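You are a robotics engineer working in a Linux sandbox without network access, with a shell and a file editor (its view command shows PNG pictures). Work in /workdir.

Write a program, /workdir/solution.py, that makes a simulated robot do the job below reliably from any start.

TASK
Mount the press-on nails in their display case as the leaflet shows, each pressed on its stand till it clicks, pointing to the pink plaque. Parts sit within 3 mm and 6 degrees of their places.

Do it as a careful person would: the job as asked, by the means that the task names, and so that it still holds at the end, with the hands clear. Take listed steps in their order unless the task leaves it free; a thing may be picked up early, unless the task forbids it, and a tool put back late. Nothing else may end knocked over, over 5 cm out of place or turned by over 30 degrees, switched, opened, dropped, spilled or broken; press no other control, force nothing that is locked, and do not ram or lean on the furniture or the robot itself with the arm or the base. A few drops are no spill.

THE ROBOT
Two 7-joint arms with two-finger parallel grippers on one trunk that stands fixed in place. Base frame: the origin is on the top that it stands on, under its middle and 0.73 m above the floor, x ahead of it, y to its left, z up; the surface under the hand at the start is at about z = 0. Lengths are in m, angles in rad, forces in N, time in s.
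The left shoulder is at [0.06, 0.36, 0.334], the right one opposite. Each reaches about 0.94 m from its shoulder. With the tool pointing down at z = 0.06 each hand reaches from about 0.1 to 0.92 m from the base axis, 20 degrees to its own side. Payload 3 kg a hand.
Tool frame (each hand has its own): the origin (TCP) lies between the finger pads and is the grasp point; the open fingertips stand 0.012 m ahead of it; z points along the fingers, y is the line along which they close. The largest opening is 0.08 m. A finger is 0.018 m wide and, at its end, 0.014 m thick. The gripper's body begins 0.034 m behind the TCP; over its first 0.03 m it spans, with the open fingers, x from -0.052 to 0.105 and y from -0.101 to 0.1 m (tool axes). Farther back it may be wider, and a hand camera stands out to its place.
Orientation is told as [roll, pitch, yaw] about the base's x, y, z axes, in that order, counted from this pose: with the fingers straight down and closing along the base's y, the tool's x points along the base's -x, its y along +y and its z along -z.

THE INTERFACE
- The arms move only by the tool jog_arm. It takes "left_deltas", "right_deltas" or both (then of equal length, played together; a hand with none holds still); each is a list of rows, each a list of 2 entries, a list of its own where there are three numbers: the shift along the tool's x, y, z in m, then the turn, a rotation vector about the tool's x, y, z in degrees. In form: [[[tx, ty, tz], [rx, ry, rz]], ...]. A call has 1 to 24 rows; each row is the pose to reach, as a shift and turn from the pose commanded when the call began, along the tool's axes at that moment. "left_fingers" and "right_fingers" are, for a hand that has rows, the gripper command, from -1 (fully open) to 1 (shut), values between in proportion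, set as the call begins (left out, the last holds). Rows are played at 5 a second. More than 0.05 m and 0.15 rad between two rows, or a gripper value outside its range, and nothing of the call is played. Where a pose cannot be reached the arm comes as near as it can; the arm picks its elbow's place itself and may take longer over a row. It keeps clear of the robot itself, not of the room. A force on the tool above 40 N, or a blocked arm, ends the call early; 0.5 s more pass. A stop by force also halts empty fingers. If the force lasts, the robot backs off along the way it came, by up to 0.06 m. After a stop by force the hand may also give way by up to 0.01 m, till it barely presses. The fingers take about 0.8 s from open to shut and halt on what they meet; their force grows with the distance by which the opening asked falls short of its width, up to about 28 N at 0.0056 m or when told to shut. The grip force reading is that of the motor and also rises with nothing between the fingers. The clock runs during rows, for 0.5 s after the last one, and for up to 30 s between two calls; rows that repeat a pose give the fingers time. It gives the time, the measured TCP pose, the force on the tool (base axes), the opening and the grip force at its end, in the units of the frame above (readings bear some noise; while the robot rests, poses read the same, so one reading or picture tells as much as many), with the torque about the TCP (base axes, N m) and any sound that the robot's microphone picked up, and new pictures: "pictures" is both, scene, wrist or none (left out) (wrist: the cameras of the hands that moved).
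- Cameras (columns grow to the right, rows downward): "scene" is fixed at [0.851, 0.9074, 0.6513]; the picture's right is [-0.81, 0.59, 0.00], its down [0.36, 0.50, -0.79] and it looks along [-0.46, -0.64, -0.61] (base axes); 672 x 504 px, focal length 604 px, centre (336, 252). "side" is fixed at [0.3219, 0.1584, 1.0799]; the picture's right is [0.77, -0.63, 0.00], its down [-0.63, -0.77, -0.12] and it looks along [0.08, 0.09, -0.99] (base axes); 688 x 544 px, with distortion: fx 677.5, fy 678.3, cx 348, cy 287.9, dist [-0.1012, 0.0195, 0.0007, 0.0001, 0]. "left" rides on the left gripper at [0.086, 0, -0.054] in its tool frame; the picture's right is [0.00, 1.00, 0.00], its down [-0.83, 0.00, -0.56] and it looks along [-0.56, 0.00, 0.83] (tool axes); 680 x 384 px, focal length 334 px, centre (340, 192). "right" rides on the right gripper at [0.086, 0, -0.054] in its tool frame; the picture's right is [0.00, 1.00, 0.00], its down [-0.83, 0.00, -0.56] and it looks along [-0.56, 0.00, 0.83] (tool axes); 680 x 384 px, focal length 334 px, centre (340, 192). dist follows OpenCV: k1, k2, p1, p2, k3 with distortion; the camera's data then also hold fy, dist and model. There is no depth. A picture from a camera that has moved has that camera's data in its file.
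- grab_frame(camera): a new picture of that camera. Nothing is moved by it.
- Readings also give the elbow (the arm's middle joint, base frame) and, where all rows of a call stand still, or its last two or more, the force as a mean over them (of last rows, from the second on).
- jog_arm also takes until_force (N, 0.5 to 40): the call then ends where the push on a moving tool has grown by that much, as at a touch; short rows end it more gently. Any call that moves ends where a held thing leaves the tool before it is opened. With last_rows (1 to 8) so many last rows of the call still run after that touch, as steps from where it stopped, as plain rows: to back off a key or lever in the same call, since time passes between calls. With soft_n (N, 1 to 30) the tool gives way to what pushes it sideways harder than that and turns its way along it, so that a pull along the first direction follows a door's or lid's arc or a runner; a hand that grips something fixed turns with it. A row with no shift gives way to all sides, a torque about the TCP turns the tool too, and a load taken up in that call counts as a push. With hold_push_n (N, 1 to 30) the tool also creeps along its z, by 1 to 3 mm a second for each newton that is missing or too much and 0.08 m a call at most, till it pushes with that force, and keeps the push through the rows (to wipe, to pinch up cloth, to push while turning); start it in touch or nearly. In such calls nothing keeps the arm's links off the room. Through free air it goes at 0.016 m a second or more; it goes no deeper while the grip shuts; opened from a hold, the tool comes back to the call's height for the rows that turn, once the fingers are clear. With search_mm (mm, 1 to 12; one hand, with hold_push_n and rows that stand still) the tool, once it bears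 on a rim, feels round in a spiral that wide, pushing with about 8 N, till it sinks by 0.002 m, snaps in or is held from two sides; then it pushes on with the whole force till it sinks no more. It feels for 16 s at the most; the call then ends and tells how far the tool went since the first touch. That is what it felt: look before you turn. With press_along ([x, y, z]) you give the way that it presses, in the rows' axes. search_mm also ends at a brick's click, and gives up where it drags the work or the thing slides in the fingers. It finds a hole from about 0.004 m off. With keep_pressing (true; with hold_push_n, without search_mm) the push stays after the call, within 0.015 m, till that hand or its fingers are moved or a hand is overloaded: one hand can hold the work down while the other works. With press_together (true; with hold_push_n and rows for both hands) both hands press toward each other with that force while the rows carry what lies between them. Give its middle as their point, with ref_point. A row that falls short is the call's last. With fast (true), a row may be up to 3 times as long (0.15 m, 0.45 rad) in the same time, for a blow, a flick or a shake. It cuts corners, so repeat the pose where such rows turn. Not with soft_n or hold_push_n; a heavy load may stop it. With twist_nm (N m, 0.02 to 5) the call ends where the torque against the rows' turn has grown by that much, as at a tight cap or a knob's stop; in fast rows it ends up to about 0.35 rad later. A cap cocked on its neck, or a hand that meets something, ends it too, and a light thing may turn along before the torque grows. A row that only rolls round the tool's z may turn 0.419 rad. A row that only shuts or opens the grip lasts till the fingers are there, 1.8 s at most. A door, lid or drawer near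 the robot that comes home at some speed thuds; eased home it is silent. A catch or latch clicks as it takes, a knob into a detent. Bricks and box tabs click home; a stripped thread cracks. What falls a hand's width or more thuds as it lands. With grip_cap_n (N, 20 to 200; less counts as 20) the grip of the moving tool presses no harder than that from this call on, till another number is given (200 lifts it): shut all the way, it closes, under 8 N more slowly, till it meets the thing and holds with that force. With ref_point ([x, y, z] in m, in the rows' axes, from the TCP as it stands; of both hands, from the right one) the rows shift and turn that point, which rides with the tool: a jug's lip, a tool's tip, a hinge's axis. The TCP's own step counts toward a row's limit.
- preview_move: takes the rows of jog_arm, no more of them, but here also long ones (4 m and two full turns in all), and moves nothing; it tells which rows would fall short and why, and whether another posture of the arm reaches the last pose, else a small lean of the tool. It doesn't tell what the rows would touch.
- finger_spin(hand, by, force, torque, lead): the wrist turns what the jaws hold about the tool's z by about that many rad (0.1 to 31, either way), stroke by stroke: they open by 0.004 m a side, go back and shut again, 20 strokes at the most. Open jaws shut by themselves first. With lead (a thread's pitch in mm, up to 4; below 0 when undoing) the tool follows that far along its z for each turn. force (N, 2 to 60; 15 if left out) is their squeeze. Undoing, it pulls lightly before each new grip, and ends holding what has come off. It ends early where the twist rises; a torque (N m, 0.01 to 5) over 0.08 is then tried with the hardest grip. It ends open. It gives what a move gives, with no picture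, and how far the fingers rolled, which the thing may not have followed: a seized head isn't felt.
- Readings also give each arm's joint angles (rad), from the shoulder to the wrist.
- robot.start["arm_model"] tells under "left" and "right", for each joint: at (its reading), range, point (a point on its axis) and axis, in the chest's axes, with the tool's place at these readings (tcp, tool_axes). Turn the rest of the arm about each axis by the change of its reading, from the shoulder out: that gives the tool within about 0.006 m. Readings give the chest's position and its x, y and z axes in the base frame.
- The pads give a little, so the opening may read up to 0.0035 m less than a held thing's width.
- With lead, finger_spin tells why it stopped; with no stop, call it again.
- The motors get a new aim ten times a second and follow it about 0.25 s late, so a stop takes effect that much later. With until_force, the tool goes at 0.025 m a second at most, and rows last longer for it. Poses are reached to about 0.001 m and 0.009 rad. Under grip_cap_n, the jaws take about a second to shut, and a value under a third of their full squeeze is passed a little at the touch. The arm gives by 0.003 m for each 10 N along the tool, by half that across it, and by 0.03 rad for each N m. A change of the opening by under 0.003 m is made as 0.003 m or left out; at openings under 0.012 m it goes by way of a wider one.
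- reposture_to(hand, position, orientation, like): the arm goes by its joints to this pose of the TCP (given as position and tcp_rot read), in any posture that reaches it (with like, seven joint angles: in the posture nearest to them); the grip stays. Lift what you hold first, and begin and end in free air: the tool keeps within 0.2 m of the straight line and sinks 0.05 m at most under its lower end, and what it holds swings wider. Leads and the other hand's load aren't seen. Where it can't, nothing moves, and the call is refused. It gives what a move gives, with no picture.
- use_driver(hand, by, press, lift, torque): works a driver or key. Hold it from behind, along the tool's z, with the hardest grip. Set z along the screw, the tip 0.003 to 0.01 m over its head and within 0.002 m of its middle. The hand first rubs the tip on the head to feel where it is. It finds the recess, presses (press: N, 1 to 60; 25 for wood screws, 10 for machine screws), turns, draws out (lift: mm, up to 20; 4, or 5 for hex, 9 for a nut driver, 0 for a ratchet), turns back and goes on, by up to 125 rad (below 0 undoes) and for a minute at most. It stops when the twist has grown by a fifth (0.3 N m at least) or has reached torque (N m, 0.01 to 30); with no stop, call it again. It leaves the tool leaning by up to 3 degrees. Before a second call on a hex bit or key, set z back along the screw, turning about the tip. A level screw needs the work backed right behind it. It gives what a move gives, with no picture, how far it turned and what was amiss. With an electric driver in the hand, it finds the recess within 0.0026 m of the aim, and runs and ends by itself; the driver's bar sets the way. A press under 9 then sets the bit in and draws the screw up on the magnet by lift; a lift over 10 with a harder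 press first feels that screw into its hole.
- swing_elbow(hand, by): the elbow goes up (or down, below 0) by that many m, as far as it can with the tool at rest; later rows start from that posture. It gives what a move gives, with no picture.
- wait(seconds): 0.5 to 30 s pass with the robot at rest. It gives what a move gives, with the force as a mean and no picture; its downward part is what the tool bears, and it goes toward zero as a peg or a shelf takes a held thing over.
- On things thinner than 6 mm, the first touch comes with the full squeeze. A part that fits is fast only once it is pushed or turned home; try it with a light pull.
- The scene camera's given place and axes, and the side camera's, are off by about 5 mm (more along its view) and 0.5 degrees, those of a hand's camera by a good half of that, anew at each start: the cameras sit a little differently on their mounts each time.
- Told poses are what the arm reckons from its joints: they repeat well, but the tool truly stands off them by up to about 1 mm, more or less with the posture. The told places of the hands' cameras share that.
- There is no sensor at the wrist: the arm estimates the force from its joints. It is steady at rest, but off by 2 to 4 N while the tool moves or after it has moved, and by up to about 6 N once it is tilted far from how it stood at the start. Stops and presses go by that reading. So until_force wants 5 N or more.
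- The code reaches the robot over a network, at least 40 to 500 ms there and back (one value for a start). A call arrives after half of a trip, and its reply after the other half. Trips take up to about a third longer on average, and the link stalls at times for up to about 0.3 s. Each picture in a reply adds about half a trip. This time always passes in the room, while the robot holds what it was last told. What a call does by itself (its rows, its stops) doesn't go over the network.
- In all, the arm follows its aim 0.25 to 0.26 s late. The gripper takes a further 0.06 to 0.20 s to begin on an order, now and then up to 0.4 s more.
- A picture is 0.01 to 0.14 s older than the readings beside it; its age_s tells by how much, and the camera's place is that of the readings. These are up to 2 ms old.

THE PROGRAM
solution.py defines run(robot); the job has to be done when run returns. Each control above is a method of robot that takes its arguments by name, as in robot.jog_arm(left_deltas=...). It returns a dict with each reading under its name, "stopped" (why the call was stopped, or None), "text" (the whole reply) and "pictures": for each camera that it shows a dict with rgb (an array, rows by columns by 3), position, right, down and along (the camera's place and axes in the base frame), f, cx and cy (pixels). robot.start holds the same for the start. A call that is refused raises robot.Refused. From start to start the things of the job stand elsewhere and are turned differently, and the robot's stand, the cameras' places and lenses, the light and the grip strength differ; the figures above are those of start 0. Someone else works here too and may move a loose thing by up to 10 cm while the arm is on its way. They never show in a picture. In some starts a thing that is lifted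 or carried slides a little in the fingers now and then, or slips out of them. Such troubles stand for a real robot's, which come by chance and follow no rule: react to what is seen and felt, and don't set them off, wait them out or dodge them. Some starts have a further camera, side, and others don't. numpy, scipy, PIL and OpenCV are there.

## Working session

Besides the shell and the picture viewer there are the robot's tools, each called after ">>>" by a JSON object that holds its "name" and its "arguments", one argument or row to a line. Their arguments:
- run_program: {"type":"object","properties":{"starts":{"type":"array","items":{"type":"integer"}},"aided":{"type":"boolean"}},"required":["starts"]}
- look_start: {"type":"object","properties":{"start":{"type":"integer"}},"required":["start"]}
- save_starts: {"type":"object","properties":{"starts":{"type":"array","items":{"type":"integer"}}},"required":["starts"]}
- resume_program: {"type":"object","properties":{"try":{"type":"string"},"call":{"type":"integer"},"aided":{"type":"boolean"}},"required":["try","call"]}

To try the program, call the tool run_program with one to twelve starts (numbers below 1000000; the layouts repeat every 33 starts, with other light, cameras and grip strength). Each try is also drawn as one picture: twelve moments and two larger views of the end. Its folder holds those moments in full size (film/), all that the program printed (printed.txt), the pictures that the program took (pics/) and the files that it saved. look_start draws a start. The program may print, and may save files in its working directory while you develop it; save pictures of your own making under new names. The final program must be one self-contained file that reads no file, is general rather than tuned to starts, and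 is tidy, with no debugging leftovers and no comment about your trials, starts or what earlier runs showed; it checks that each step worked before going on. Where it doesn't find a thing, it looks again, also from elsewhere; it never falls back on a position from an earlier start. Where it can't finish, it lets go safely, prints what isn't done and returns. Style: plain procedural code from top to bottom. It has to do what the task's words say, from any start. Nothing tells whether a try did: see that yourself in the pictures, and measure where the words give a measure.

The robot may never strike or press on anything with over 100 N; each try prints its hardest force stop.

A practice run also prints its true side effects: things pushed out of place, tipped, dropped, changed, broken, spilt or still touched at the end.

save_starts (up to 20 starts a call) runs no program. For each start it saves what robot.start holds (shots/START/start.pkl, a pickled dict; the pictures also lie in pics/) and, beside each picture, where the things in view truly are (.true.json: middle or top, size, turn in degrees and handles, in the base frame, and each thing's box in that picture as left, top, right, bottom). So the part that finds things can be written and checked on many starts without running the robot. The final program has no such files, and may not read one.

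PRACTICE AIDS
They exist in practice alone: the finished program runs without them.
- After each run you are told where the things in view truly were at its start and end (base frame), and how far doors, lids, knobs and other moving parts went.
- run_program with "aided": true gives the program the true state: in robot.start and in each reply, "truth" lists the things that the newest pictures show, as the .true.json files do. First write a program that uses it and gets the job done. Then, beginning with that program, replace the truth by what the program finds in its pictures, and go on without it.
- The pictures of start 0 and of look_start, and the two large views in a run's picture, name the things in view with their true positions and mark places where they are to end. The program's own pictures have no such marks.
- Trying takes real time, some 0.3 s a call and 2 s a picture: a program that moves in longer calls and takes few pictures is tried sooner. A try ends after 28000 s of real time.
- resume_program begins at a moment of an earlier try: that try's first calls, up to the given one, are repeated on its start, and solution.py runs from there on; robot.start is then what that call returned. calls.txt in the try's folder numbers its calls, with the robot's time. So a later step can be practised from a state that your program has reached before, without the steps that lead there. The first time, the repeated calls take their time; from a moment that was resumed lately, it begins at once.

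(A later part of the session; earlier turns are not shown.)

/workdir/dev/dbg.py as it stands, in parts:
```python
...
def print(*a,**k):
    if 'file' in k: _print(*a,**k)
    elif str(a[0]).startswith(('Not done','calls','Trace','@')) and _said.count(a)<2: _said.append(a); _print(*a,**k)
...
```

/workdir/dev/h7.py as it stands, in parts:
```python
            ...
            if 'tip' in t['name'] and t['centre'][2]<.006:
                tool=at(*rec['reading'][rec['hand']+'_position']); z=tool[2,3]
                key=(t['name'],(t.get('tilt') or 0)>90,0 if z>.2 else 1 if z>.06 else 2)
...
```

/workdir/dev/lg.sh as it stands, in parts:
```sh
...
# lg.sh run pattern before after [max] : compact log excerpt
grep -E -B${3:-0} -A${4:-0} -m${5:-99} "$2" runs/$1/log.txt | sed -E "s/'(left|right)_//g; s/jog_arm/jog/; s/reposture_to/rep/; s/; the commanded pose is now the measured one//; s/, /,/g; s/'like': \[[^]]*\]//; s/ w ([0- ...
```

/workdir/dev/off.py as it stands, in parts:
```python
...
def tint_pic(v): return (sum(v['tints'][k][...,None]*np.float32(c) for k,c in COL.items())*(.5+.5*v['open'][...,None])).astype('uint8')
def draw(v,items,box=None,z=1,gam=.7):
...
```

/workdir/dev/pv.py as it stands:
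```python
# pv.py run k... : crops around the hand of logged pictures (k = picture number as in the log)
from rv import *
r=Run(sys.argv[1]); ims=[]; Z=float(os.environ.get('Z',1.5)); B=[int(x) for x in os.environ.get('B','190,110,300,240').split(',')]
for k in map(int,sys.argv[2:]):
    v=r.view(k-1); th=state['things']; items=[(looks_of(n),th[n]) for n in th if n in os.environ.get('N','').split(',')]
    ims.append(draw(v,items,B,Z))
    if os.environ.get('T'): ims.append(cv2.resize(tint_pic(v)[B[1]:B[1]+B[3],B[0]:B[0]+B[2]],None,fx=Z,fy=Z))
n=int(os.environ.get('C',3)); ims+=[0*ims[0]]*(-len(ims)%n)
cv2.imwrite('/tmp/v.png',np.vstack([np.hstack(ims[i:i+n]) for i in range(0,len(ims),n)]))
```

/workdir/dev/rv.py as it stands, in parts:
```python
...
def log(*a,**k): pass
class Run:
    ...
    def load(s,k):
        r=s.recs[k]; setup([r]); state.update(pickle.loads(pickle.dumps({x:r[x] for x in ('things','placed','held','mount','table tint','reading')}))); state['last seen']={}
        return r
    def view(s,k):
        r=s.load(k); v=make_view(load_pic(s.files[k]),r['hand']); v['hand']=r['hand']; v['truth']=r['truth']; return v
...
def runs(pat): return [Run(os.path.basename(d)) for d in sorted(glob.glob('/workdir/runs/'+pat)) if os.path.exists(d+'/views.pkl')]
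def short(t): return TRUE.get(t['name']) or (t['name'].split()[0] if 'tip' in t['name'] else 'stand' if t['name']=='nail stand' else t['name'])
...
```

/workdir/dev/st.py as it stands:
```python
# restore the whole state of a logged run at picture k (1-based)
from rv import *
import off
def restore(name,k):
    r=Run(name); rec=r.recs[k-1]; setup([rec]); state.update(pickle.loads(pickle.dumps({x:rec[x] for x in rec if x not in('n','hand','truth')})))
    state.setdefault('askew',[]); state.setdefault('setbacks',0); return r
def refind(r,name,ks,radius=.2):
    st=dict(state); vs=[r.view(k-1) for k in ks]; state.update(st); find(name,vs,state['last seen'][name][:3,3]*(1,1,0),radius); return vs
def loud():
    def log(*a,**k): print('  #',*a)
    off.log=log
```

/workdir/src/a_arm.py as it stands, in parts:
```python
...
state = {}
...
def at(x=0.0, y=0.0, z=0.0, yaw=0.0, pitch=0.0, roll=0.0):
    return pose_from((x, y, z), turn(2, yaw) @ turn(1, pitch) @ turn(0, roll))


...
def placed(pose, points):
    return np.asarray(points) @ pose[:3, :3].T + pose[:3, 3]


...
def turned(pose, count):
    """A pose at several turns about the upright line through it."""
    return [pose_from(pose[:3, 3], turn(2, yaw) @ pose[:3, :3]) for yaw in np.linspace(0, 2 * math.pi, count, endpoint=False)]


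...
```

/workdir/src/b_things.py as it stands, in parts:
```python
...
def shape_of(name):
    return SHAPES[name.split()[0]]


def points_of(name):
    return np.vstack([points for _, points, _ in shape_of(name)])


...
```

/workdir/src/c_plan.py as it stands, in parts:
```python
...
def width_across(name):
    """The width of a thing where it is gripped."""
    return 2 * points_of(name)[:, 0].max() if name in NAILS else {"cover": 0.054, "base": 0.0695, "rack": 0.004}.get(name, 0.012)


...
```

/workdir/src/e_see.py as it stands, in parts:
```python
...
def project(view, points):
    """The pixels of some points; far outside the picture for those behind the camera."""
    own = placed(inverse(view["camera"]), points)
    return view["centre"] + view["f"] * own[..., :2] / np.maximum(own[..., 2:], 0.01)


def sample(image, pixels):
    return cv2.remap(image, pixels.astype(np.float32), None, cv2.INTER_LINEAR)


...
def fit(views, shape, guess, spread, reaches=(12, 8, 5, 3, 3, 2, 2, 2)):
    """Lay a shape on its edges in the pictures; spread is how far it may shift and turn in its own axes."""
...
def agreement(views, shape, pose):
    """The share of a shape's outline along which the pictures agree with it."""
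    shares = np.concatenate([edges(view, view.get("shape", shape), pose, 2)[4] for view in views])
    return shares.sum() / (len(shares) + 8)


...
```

View /tmp/v.png

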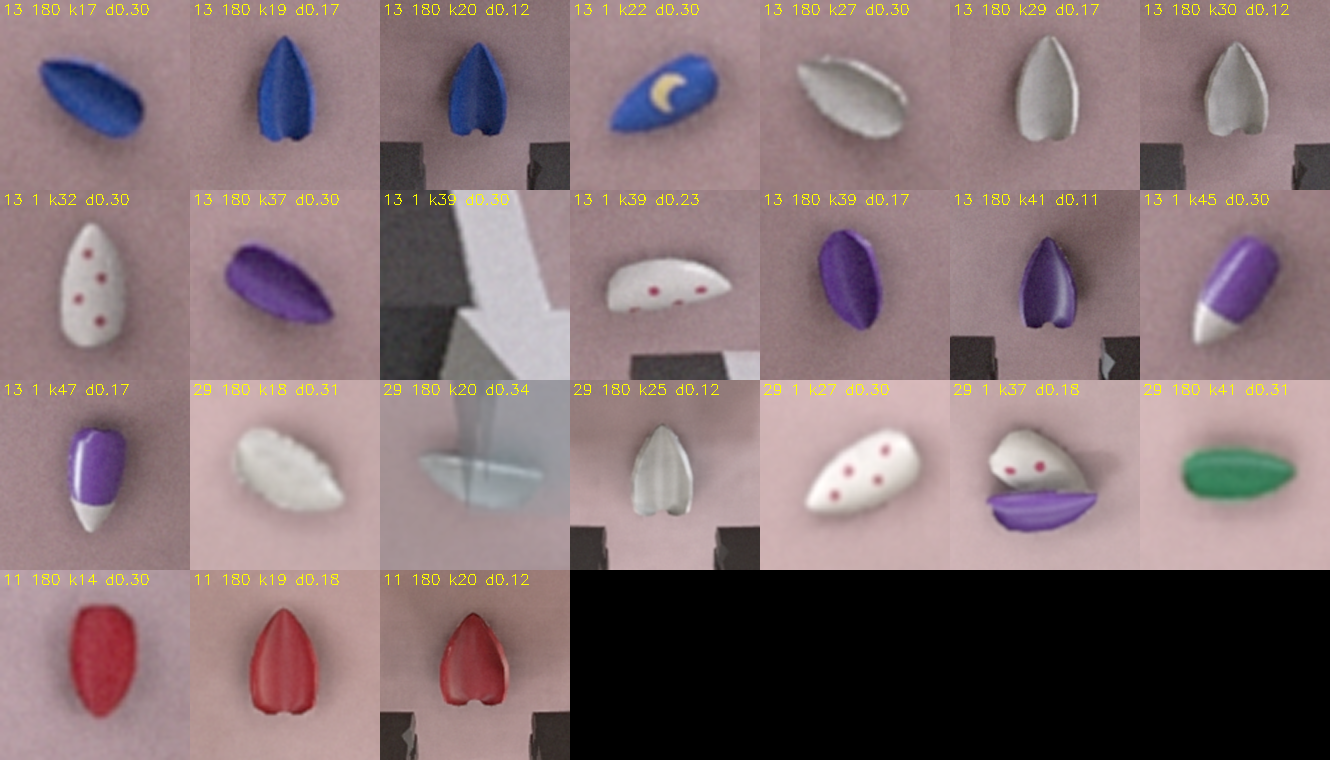

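```bash
cd /workdir/dev && cat > h8.py <<'E'
from rv import *
S=[]; rng=np.random.default_rng(0)
for r in runs('03[3-7]*')+runs('030*')+runs('029*'):
    cnt={}
    for k,rec in enumerate(r.recs):
        if rec['held'] or not rec['truth']: continue
        v=None
        for t in rec['truth']:
            if 'tip' not in t['name']: continue
            n=short(t); tilt=t.get('tilt') or 0; low=t['centre'][2]<.02; z=rec['reading'][rec['hand']+'_position'][2]
            if 12<tilt<168 or t['centre'][2]>.04 or z>.34: continue
            key=(n,tilt>90,low,z>.16); lim=5 if low else 1
            if cnt.get(key,0)>=lim or (not low and rng.random()>.15): continue
            v=v or r.view(k); c=project(v,np.array(t['centre'])); d=np.linalg.norm(v['camera'][:3,3]-t['centre'])
            if not(130<c[0]<550 and 50<c[1]<330) or d>.36 or v['open'][int(c[1])-12:int(c[1])+12,int(c[0])-12:int(c[0])+12].min()<1: continue
            cnt[key]=cnt.get(key,0)+1
            x0,y0=int(c[0])-50,int(c[1])-50; cut=lambda a:a[y0:y0+100,x0:x0+100].copy()
            cv=dict(v,rgb=cut(v['rgb']),open=cut(v['open']),centre=v['centre']-(x0,y0),tints={q:cut(a) for q,a in v['tints'].items()},truth=None)
            S.append(dict(run=r.d[14:],k=k+1,name=n,view=cv,true=t,d=d,over=tilt>90))
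pickle.dump(S,open('/tmp/faces.pkl','wb')); print(len(S))
E
python3 h8.py; cat > h9.py <<'E'
from rv import *
S=pickle.load(open('/tmp/faces.pkl','rb')); state.update(placed={},things={})
def score(n,v,pose):
    pts=points_of(n)*(.55,.8,1); pts=np.array([[x*width_across(n)/2*np.interp(y,(-.012,-.004,.01),(.1,.5,.5)),y,.002] for y in np.arange(-.012,.0101,.001) for x in np.linspace(-1,1,7)])
    c=np.log(sample(v['rgb'],project(v,placed(pose,pts))[None])[0]+8); ch=c[:,[0,2]]-c[:,1:2]
    dist=np.linalg.norm(ch-np.median(ch,0),axis=1); own=sample(v['tints']['pale' if n=='white' else n],project(v,placed(pose,pts))[None])[0]
    return np.percentile(dist,95),np.percentile(dist,85),1-np.percentile(own,8)
out={}
for s in S:
    n,v,t=s['name'],s['view'],s['true']; g=at(*t['centre'],math.radians(t['yaw']))@at(pitch=math.pi*s['over'])
    fs=[fit([v],shape_of(n),p,[.002,.002,.0005,.01,.01,.1],(5,3,2,2)) for p in turned(g,2)]; f=max(fs,key=lambda p:agreement([v],shape_of(n),p)); s['pose']=f
    out.setdefault((n,s['over'],s['d']>.22),[]).append(score(n,v,f))
pickle.dump(S,open('/tmp/faces.pkl','wb'))
for key in sorted(out):
    a=np.array(out[key]); print(key,len(a),*['%.2f %.2f %.2f |'%(c.min(),np.median(c),c.max()) for c in a.T])
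E
python3 h9.py
```

```text
141
('blue', False, np.False_) 8 0.68 1.16 1.80 | 0.49 0.79 1.61 | 0.97 0.99 1.00 |
('blue', False, np.True_) 8 0.86 1.00 1.15 | 0.66 0.76 0.89 | 0.97 0.98 1.00 |
('blue', True, np.False_) 2 0.16 0.17 0.18 | 0.13 0.14 0.15 | 0.02 0.03 0.04 |
('blue', True, np.True_) 2 0.14 0.15 0.17 | 0.11 0.13 0.15 | 0.02 0.02 0.02 |
('green', False, np.False_) 11 0.51 0.73 1.02 | 0.24 0.65 0.91 | 0.84 0.93 0.97 |
('green', False, np.True_) 2 0.41 0.64 0.88 | 0.20 0.35 0.50 | 0.51 0.72 0.92 |
('green', True, np.True_) 2 0.21 0.23 0.24 | 0.19 0.20 0.21 | 0.01 0.01 0.01 |
('purple', False, np.False_) 10 0.56 0.85 1.12 | 0.55 0.84 1.12 | 0.99 1.00 1.00 |
('purple', False, np.True_) 3 0.82 0.84 1.03 | 0.79 0.80 1.00 | 1.00 1.00 1.00 |
('purple', True, np.False_) 5 0.18 0.28 0.58 | 0.15 0.24 0.41 | 0.01 0.02 0.65 |
('purple', True, np.True_) 2 0.15 0.22 0.29 | 0.11 0.15 0.20 | 0.01 0.01 0.01 |
('red', False, np.False_) 15 0.47 1.32 1.79 | 0.34 1.03 1.48 | 1.00 1.00 1.00 |
('red', False, np.True_) 16 0.90 1.36 1.72 | 0.75 1.15 1.48 | 1.00 1.00 1.00 |
('red', True, np.False_) 5 0.15 0.21 0.47 | 0.09 0.16 0.42 | 0.01 0.01 0.02 |
('red', True, np.True_) 9 0.20 0.30 0.49 | 0.15 0.25 0.44 | 0.01 0.01 0.10 |
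('white', False, np.False_) 12 0.32 0.69 0.98 | 0.18 0.22 0.72 | 1.00 1.00 1.00 |
('white', False, np.True_) 19 0.16 0.27 0.65 | 0.09 0.14 0.56 | 0.99 1.00 1.00 |
('white', True, np.False_) 4 0.02 0.03 0.05 | 0.01 0.03 0.04 | 0.12 0.15 0.18 |
('white', True, np.True_) 6 0.02 0.03 0.06 | 0.01 0.02 0.05 | 0.09 0.14 0.65 |
```

```bash
cd /workdir/dev && grep -n -E "picture 2[5-9]|picture 3[01]|found white" ../runs/037_start29/log.txt | cut -c1-80 | head -12; cat > h10.py <<'E'
from st import *
r=Run('037_start29'); ims=[]
for k in (27,28):
    v=r.view(k-1); ims.append(np.hstack([draw(v,[]),tint_pic(v)])); t=[t for t in v['truth'] if 'white' in t['name']][0]; c=project(v,np.array(t['centre'])).astype(int); print(c,state['table tint'],v['rgb'][c[1]-3:c[1]+4,c[0]-3:c[0]+4].reshape(-1,3).mean(0),v['rgb'][c[1]+30,c[0]])
cv2.imwrite('/tmp/v.png',np.vstack(ims))
E
python3 h10.py
```

```text
60:# found white | err -0.7 2.0 0.2 yaw 176 tilt 0 true tilt 0
131:# found white | err 1.0 1.2 -0.1 yaw 0 tilt 180 true tilt 180
176:103 picture 25 left
192:114 picture 26 left
212:131 picture 27 left
214:133 picture 28 left
217:# found white | err 53.1 74.0 22.5 yaw -160 tilt 180 true tilt 1
221:136 picture 29 left
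226:138 picture 30 left
228:140 picture 31 left
231:# found white | err 55.0 73.9 22.5 yaw 177 tilt 0 true tilt 1
[276 211] {'left': array([0.21, 0.  , 5.11], dtype=float32), 'right': array([0.16, 0.03, 5.11], dtype=float32)} [232.61 214.49 212.33] [184. 150. 150.]
[407 177] {'left': array([0.21, 0.01, 5.07], dtype=float32), 'right': array([0.16, 0.03, 5.11], dtype=float32)} [225.47 209.33 207.37] [177. 144. 143.]
```

View /tmp/v.png

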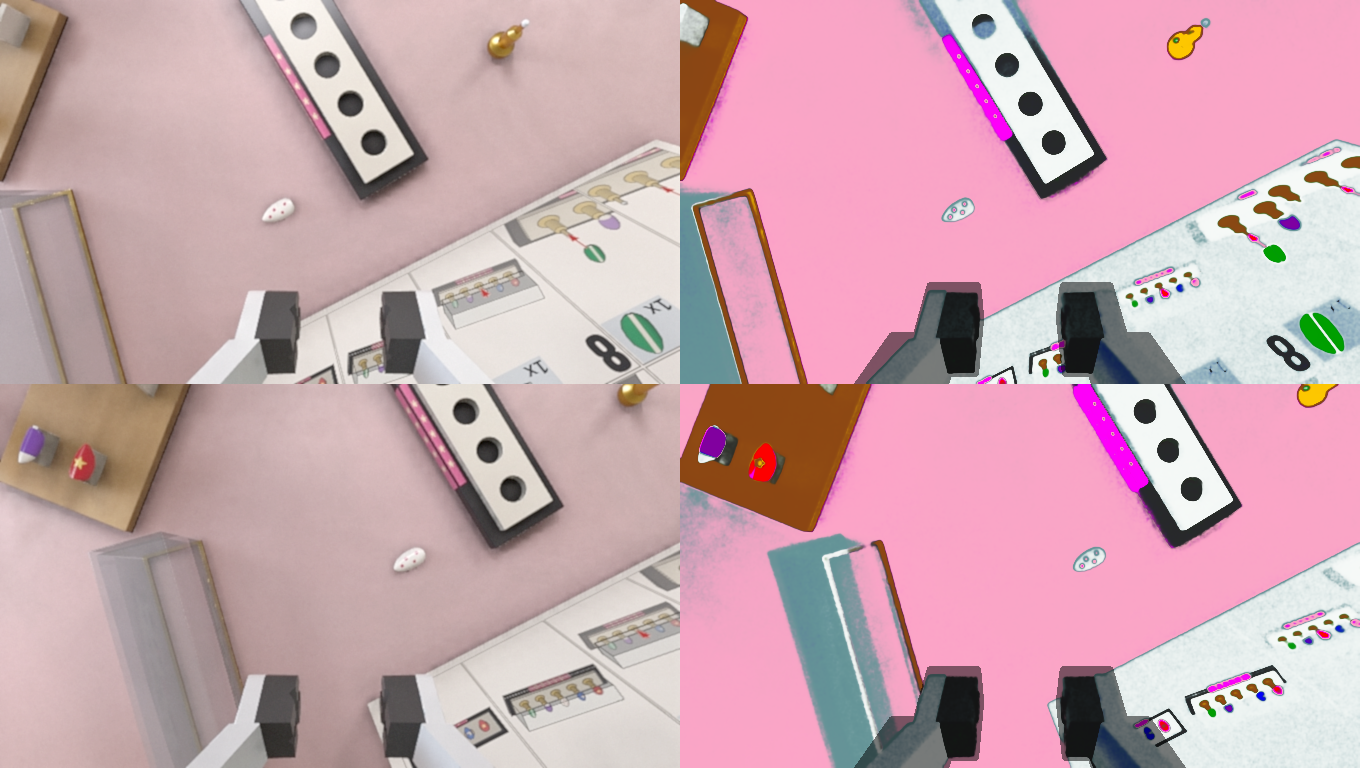

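```bash
cd /workdir && grep -n -E "^# (TROUBLE|plan|found|hand over|meeting|confirm|make way)|left the tool|thud" runs/037_start11/log.txt | sed -n 14,50p | sed -E 's/moved \[[^]]*\]//' | cut -c1-170
```

```text
67:# found green | err -0.5 -2.2 -0.7 yaw 3 tilt 0 true tilt 0
68:# plan red right cost 0.8 lean 0.15
73:# confirm red agreement 0.81  | err -1.0 -0.3 0.2 yaw 1 tilt 0 true tilt 0
77:# confirm red agreement 0.81  | err -0.9 -0.2 0.3 yaw -0 tilt 0 true tilt 0
85:# meeting cost 2.6
94:# hand over [0.1 0.6 -0.1 mm -0.1 -0.0 -0.2 deg] 0.0273
115:# found red | err -0.8 -1.0 0.0 yaw -0 tilt 180 true tilt 180
116:# plan red left cost 1.0 lean -0.00
131:# confirm red agreement 0.89  | err -0.7 0.2 -0.0 yaw -1 tilt 180 true tilt 180
135:# confirm red agreement 0.80  | err -0.7 0.1 -0.1 yaw -1 tilt 180 true tilt 180
143:# meeting cost 1.8
152:# hand over [0.3 0.1 0.6 mm 0.1 0.1 -0.1 deg] 0.0273
172:# found red | err 143.1 -101.6 -197.0 yaw -36 tilt 0 true tilt 33
173:# plan blue right cost 0.5 lean -0.00
178:# confirm blue agreement 0.88  | err -0.6 -0.1 0.3 yaw 0 tilt 0 true tilt 0
182:# confirm blue agreement 0.45  | err -0.6 -0.1 0.4 yaw -0 tilt 0 true tilt 0
184:# TROUBLE the right hand fell short: stopped in row 4 (right hand): the force on the tool changed by as much as was asked; the commanded pose now lies on the row's li
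192:# found cover | err -0.9 2.6 -0.0 yaw -180 tilt 0 true tilt 0
193:# plan blue right cost 1.3 lean 0.15
198:# confirm blue agreement 0.83  | err -0.8 0.2 0.3 yaw 0 tilt 0 true tilt 7
202:# confirm blue agreement 0.31  | err -0.8 0.2 0.1 yaw 0 tilt 0 true tilt 7
204:# TROUBLE the right hand fell short: stopped in row 4 (right hand): the force on the tool changed by as much as was asked; the commanded pose now lies on the row's li
212:# found cover | err -0.6 -2.3 -0.0 yaw -180 tilt 0 true tilt 0
213:# plan blue right cost 0.8 lean 0.15
218:# confirm blue agreement 0.88  | err -0.8 -0.2 0.1 yaw 1 tilt 0 true tilt 6
222:# confirm blue agreement 0.42  | err -0.7 -0.2 0.2 yaw 2 tilt 0 true tilt 6
224:# TROUBLE the right hand fell short: stopped in row 3 (right hand): the force on the tool changed by as much as was asked; the commanded pose now lies on the row's li
232:# found cover | err 1.8 -0.6 -0.0 yaw -180 tilt 0 true tilt 0
233:# plan blue right cost 1.3 lean -0.15
234:137 reposture_to r {'position': [0.413, -0.493, 0.121], 'like': [-0.566, -0.053, 0.241, 2.837, 0.464, 0.289, -1.318]} -> 281.5 [0.4992, -0.2322, 0.1679] [0.003, 0.407
235:# TROUBLE the right arm was stopped on its way: stopped (right hand): the held thing left the tool; the commanded pose is now the measured one
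236:138 reposture_to r {'position': [0.596, -0.24, 0.207], 'like': [0.231, 0.293, 0.156, 2.029, -0.647, 1.163, -0.818]} -> 282.9 [0.5268, -0.23, 0.1785] [-0.002, 0.459, 1
237:# TROUBLE the right arm was stopped on its way: stopped (right hand): the held thing left the tool; the commanded pose is now the measured one
244:# found cover | err 0.9 -2.0 -0.1 yaw 179 tilt 0 true tilt 0
245:# plan blue right cost 1.3 lean -0.15
250:# confirm blue agreement 0.88  | err -0.7 -0.0 0.2 yaw 1 tilt 0 true tilt 5
254:# confirm blue agreement 0.39  | err -0.8 -0.1 0.3 yaw 1 tilt 0 true tilt 5
```

```bash
cd /workdir && sed -n 153,172p runs/037_start11/log.txt | sed -E "s/'(left|right)_//g; s/'like': \[[^]]*\]//; s/ w ([0-9.]+) \[[^]]*\]/ w \1/" | cut -c1-230; cd dev; B=170,60,340,324 Z=1.3 python3 pv.py 037_start11 22 23 24 25 26 27
```

```text
88 jog_arm l {deltas': (2, [[0.0, 0.0, 0.0], [0.0, 0.0, 0.0]]), fingers': 0.312} -> 188.8 [0.3054, -0.19, 0.1717] [-1.569, -0.791, 0.801] F [0.8, -2.0, -1.6] w 0.0276 []
89 jog_arm l {deltas': (6, [[-0.0, 0.0, -0.09], [0.0, 0.0, 0.0]])} -> 190.8 [0.2403, -0.1274, 0.1718] [-1.569, -0.79, 0.799] F [-0.1, -1.1, 0.0] w 0.0276 []
# carry cost 0.0
90 reposture_to l {'position': [0.35, 0.243, 0.226], } -> 194.9 [0.3503, 0.2424, 0.226] [0.078, 0.244, -1.841] F [-0.1, 0.1, -0.4] w 0.0276 []
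91 reposture_to l {'position': [0.324, 0.32, 0.331], } -> 196.6 [0.3243, 0.3206, 0.3313] [-0.002, 0.0, -0.745] F [0.8, 0.4, 0.4] w 0.0276 []
92 reposture_to r {'position': [0.217, 0.079, 0.116], } -> 199.9 [0.2172, 0.0794, 0.116] [-0.133, 0.377, 0.023] F [1.0, -1.8, 0.4] w 0.0248 []
93 reposture_to r {'position': [0.297, 0.113, 0.1], } -> 201.9 [0.2966, 0.1132, 0.1003] [-0.002, -0.004, -0.518] F [0.4, -1.5, -1.4] w 0.0236 []
94 jog_arm r {deltas': (5, [[-0.0, -0.0, 0.065], [0.0, 0.0, 0.0]]), 'until_force': 12} -> 205.6 [0.2969, 0.1135, 0.0353] [-0.004, -0.004, -0.518] F [1.8, -2.4, -0.2] w 0.0236 []
95 jog_arm r {deltas': (23, [[0.0, 0.0, 0.032], [0.0, 0.0, 0.0]]), 'until_force': 6} -> 210.2 [0.297, 0.1135, 0.0121] [-0.004, -0.004, -0.518] F [1.7, -2.8, 0.5] w 0.0232 ["stopped in row 19 (right hand): the force on the tool cha
96 jog_arm r {deltas': (2, [[0.0, 0.0, 0.0], [0.0, 0.0, 0.0]]), fingers': 0.22} -> 211.6 [0.297, 0.1135, 0.0121] [-0.003, -0.004, -0.527] F [1.6, -3.0, 0.4] w 0.0313 []
97 jog_arm r {deltas': (6, [[-0.0001, -0.0001, -0.02], [0.0, 0.0, 0.0]])} -> 213.6 [0.2967, 0.1133, 0.0316] [-0.002, -0.004, -0.527] F [1.7, -2.6, -0.2] w 0.0313 []
98 jog_arm r {deltas': (5, [[-0.0003, -0.0003, -0.07], [0.0, 0.0, 0.0]])} -> 215.4 [0.2966, 0.1126, 0.1023] [-0.003, -0.004, -0.527] F [2.8, -1.6, -0.4] w 0.0313 []
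99 jog_arm r {deltas': (2, [[-0.0001, -0.0001, -0.0179], [0.0, 0.0, 0.0]])} -> 216.6 [0.2968, 0.1127, 0.1198] [-0.003, -0.004, -0.527] F [0.1, -1.1, -0.1] w 0.0313 []
100 reposture_to r {'position': [0.374, 0.051, 0.207], } -> 218.7 [0.374, 0.0509, 0.2075] [-0.002, 0.586, -0.526] F [1.6, -1.7, 0.6] w 0.0313 []
101 picture 22 right
102 reposture_to r {'position': [0.289, 0.136, 0.207], } -> 220.6 [0.2885, 0.136, 0.2071] [-0.003, 0.584, -0.526] F [2.0, -2.9, 1.6] w 0.0313 []
103 picture 23 right
# guesses red ['0.64', '0.62', '0.68', '0.65', '0.61', '0.61']
# fits red ['0.37', '0.32', '0.36', '0.37', '0.29', '0.23', '0.27', '0.22', '0.40', '0.46', '0.40', '0.45', '0.27', '0.24', '0.29', '0.26', '0.00', '0.00', '0.00', '0.00', '0.00', '0.00', '0.00', '0.00']
# found red | err 143.1 -101.6 -197.0 yaw -36 tilt 0 true tilt 33
```

View /tmp/v.png

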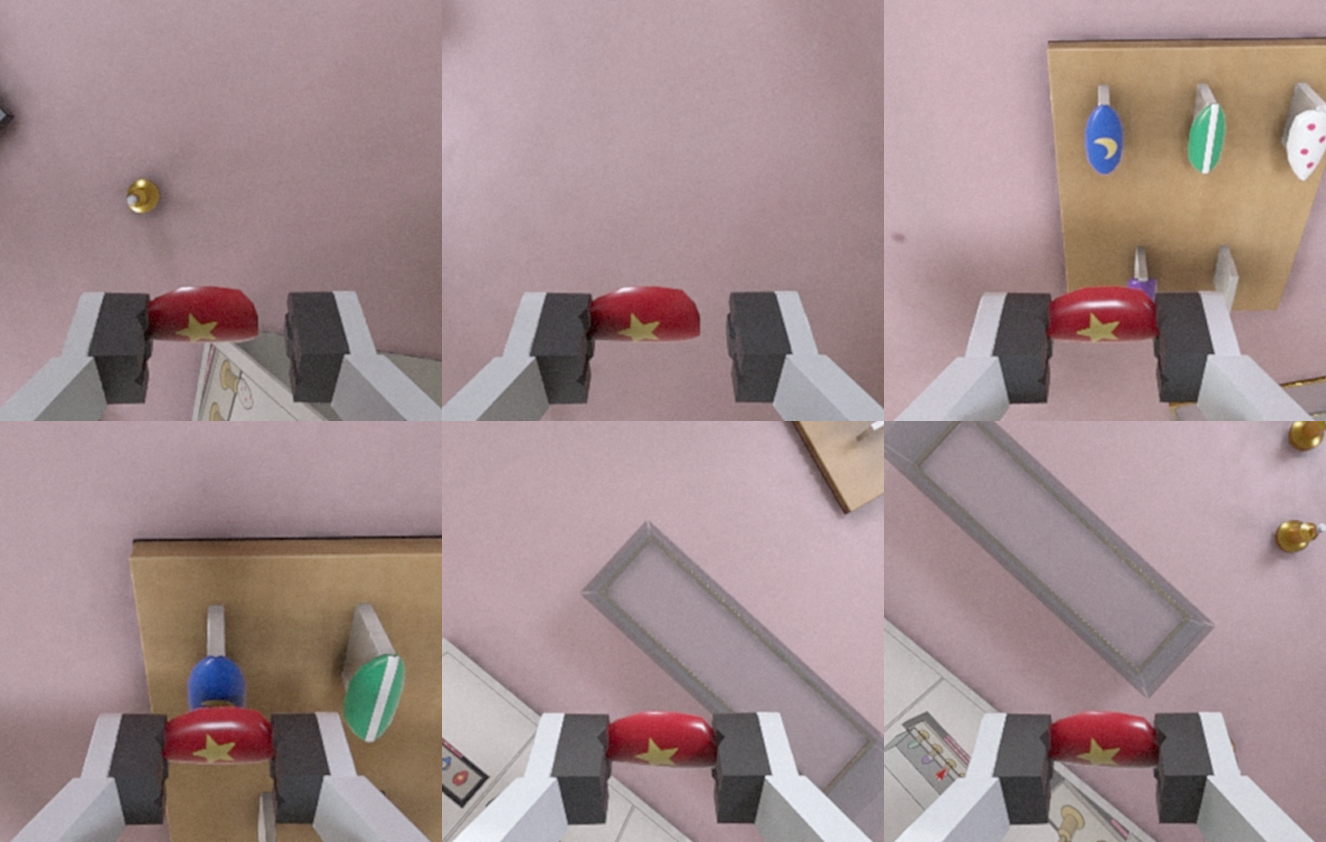

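```bash
cd /workdir && for s in 11 13 29; do grep -A12 "^# hand over" runs/037_start$s/log.txt | awk '/^# hand over/{printf "\n%s:",$NF; getline; g=$3; next} !/^#/&&!/^--/{ if($3!=g) for(i=1;i<=NF;i++) if($i=="w") printf " %s",$(i+1)}'; done; echo; cd dev; B=250,250,200,134 Z=4 C=2 python3 pv.py 037_start11 23 19
```

```text
0.0273: 0.0273 0.0273 0.0273 0.0353 0.0353 0.0353 0.0353 0.0353
0.0273: 0.0248 0.0236 0.0236 0.0232 0.0313 0.0313 0.0313
0.0273: 0.0273 0.0273 0.0273 0.0273 0.0353 0.0353 0.0353
0.0273: 0.0273 0.0273 0.0273 0.0273 0.0353 0.0353 0.0353 0.0353
0.0273: 0.0273 0.0273 0.0273 0.0273 0.0353 0.0353 0.0353
0.0273: 0.0273 0.0273 0.0273 0.0273 0.0352 0.0353 0.0353 0.0353
0.0273: 0.0273 0.0273 0.0273 0.0273 0.0352 0.0353 0.0353
0.0273: 0.0273 0.0273 0.0273 0.0273 0.0353 0.0353 0.0353
0.0273: 0.0273 0.0273 0.0273 0.0353 0.0353 0.0353 0.0353 0.0353
0.0275: 0.0273 0.0273 0.0273 0.0273 0.0353 0.0353 0.0353
0.0273: 0.0273 0.0273 0.0273 0.0273 0.0353 0.0353 0.0353
```

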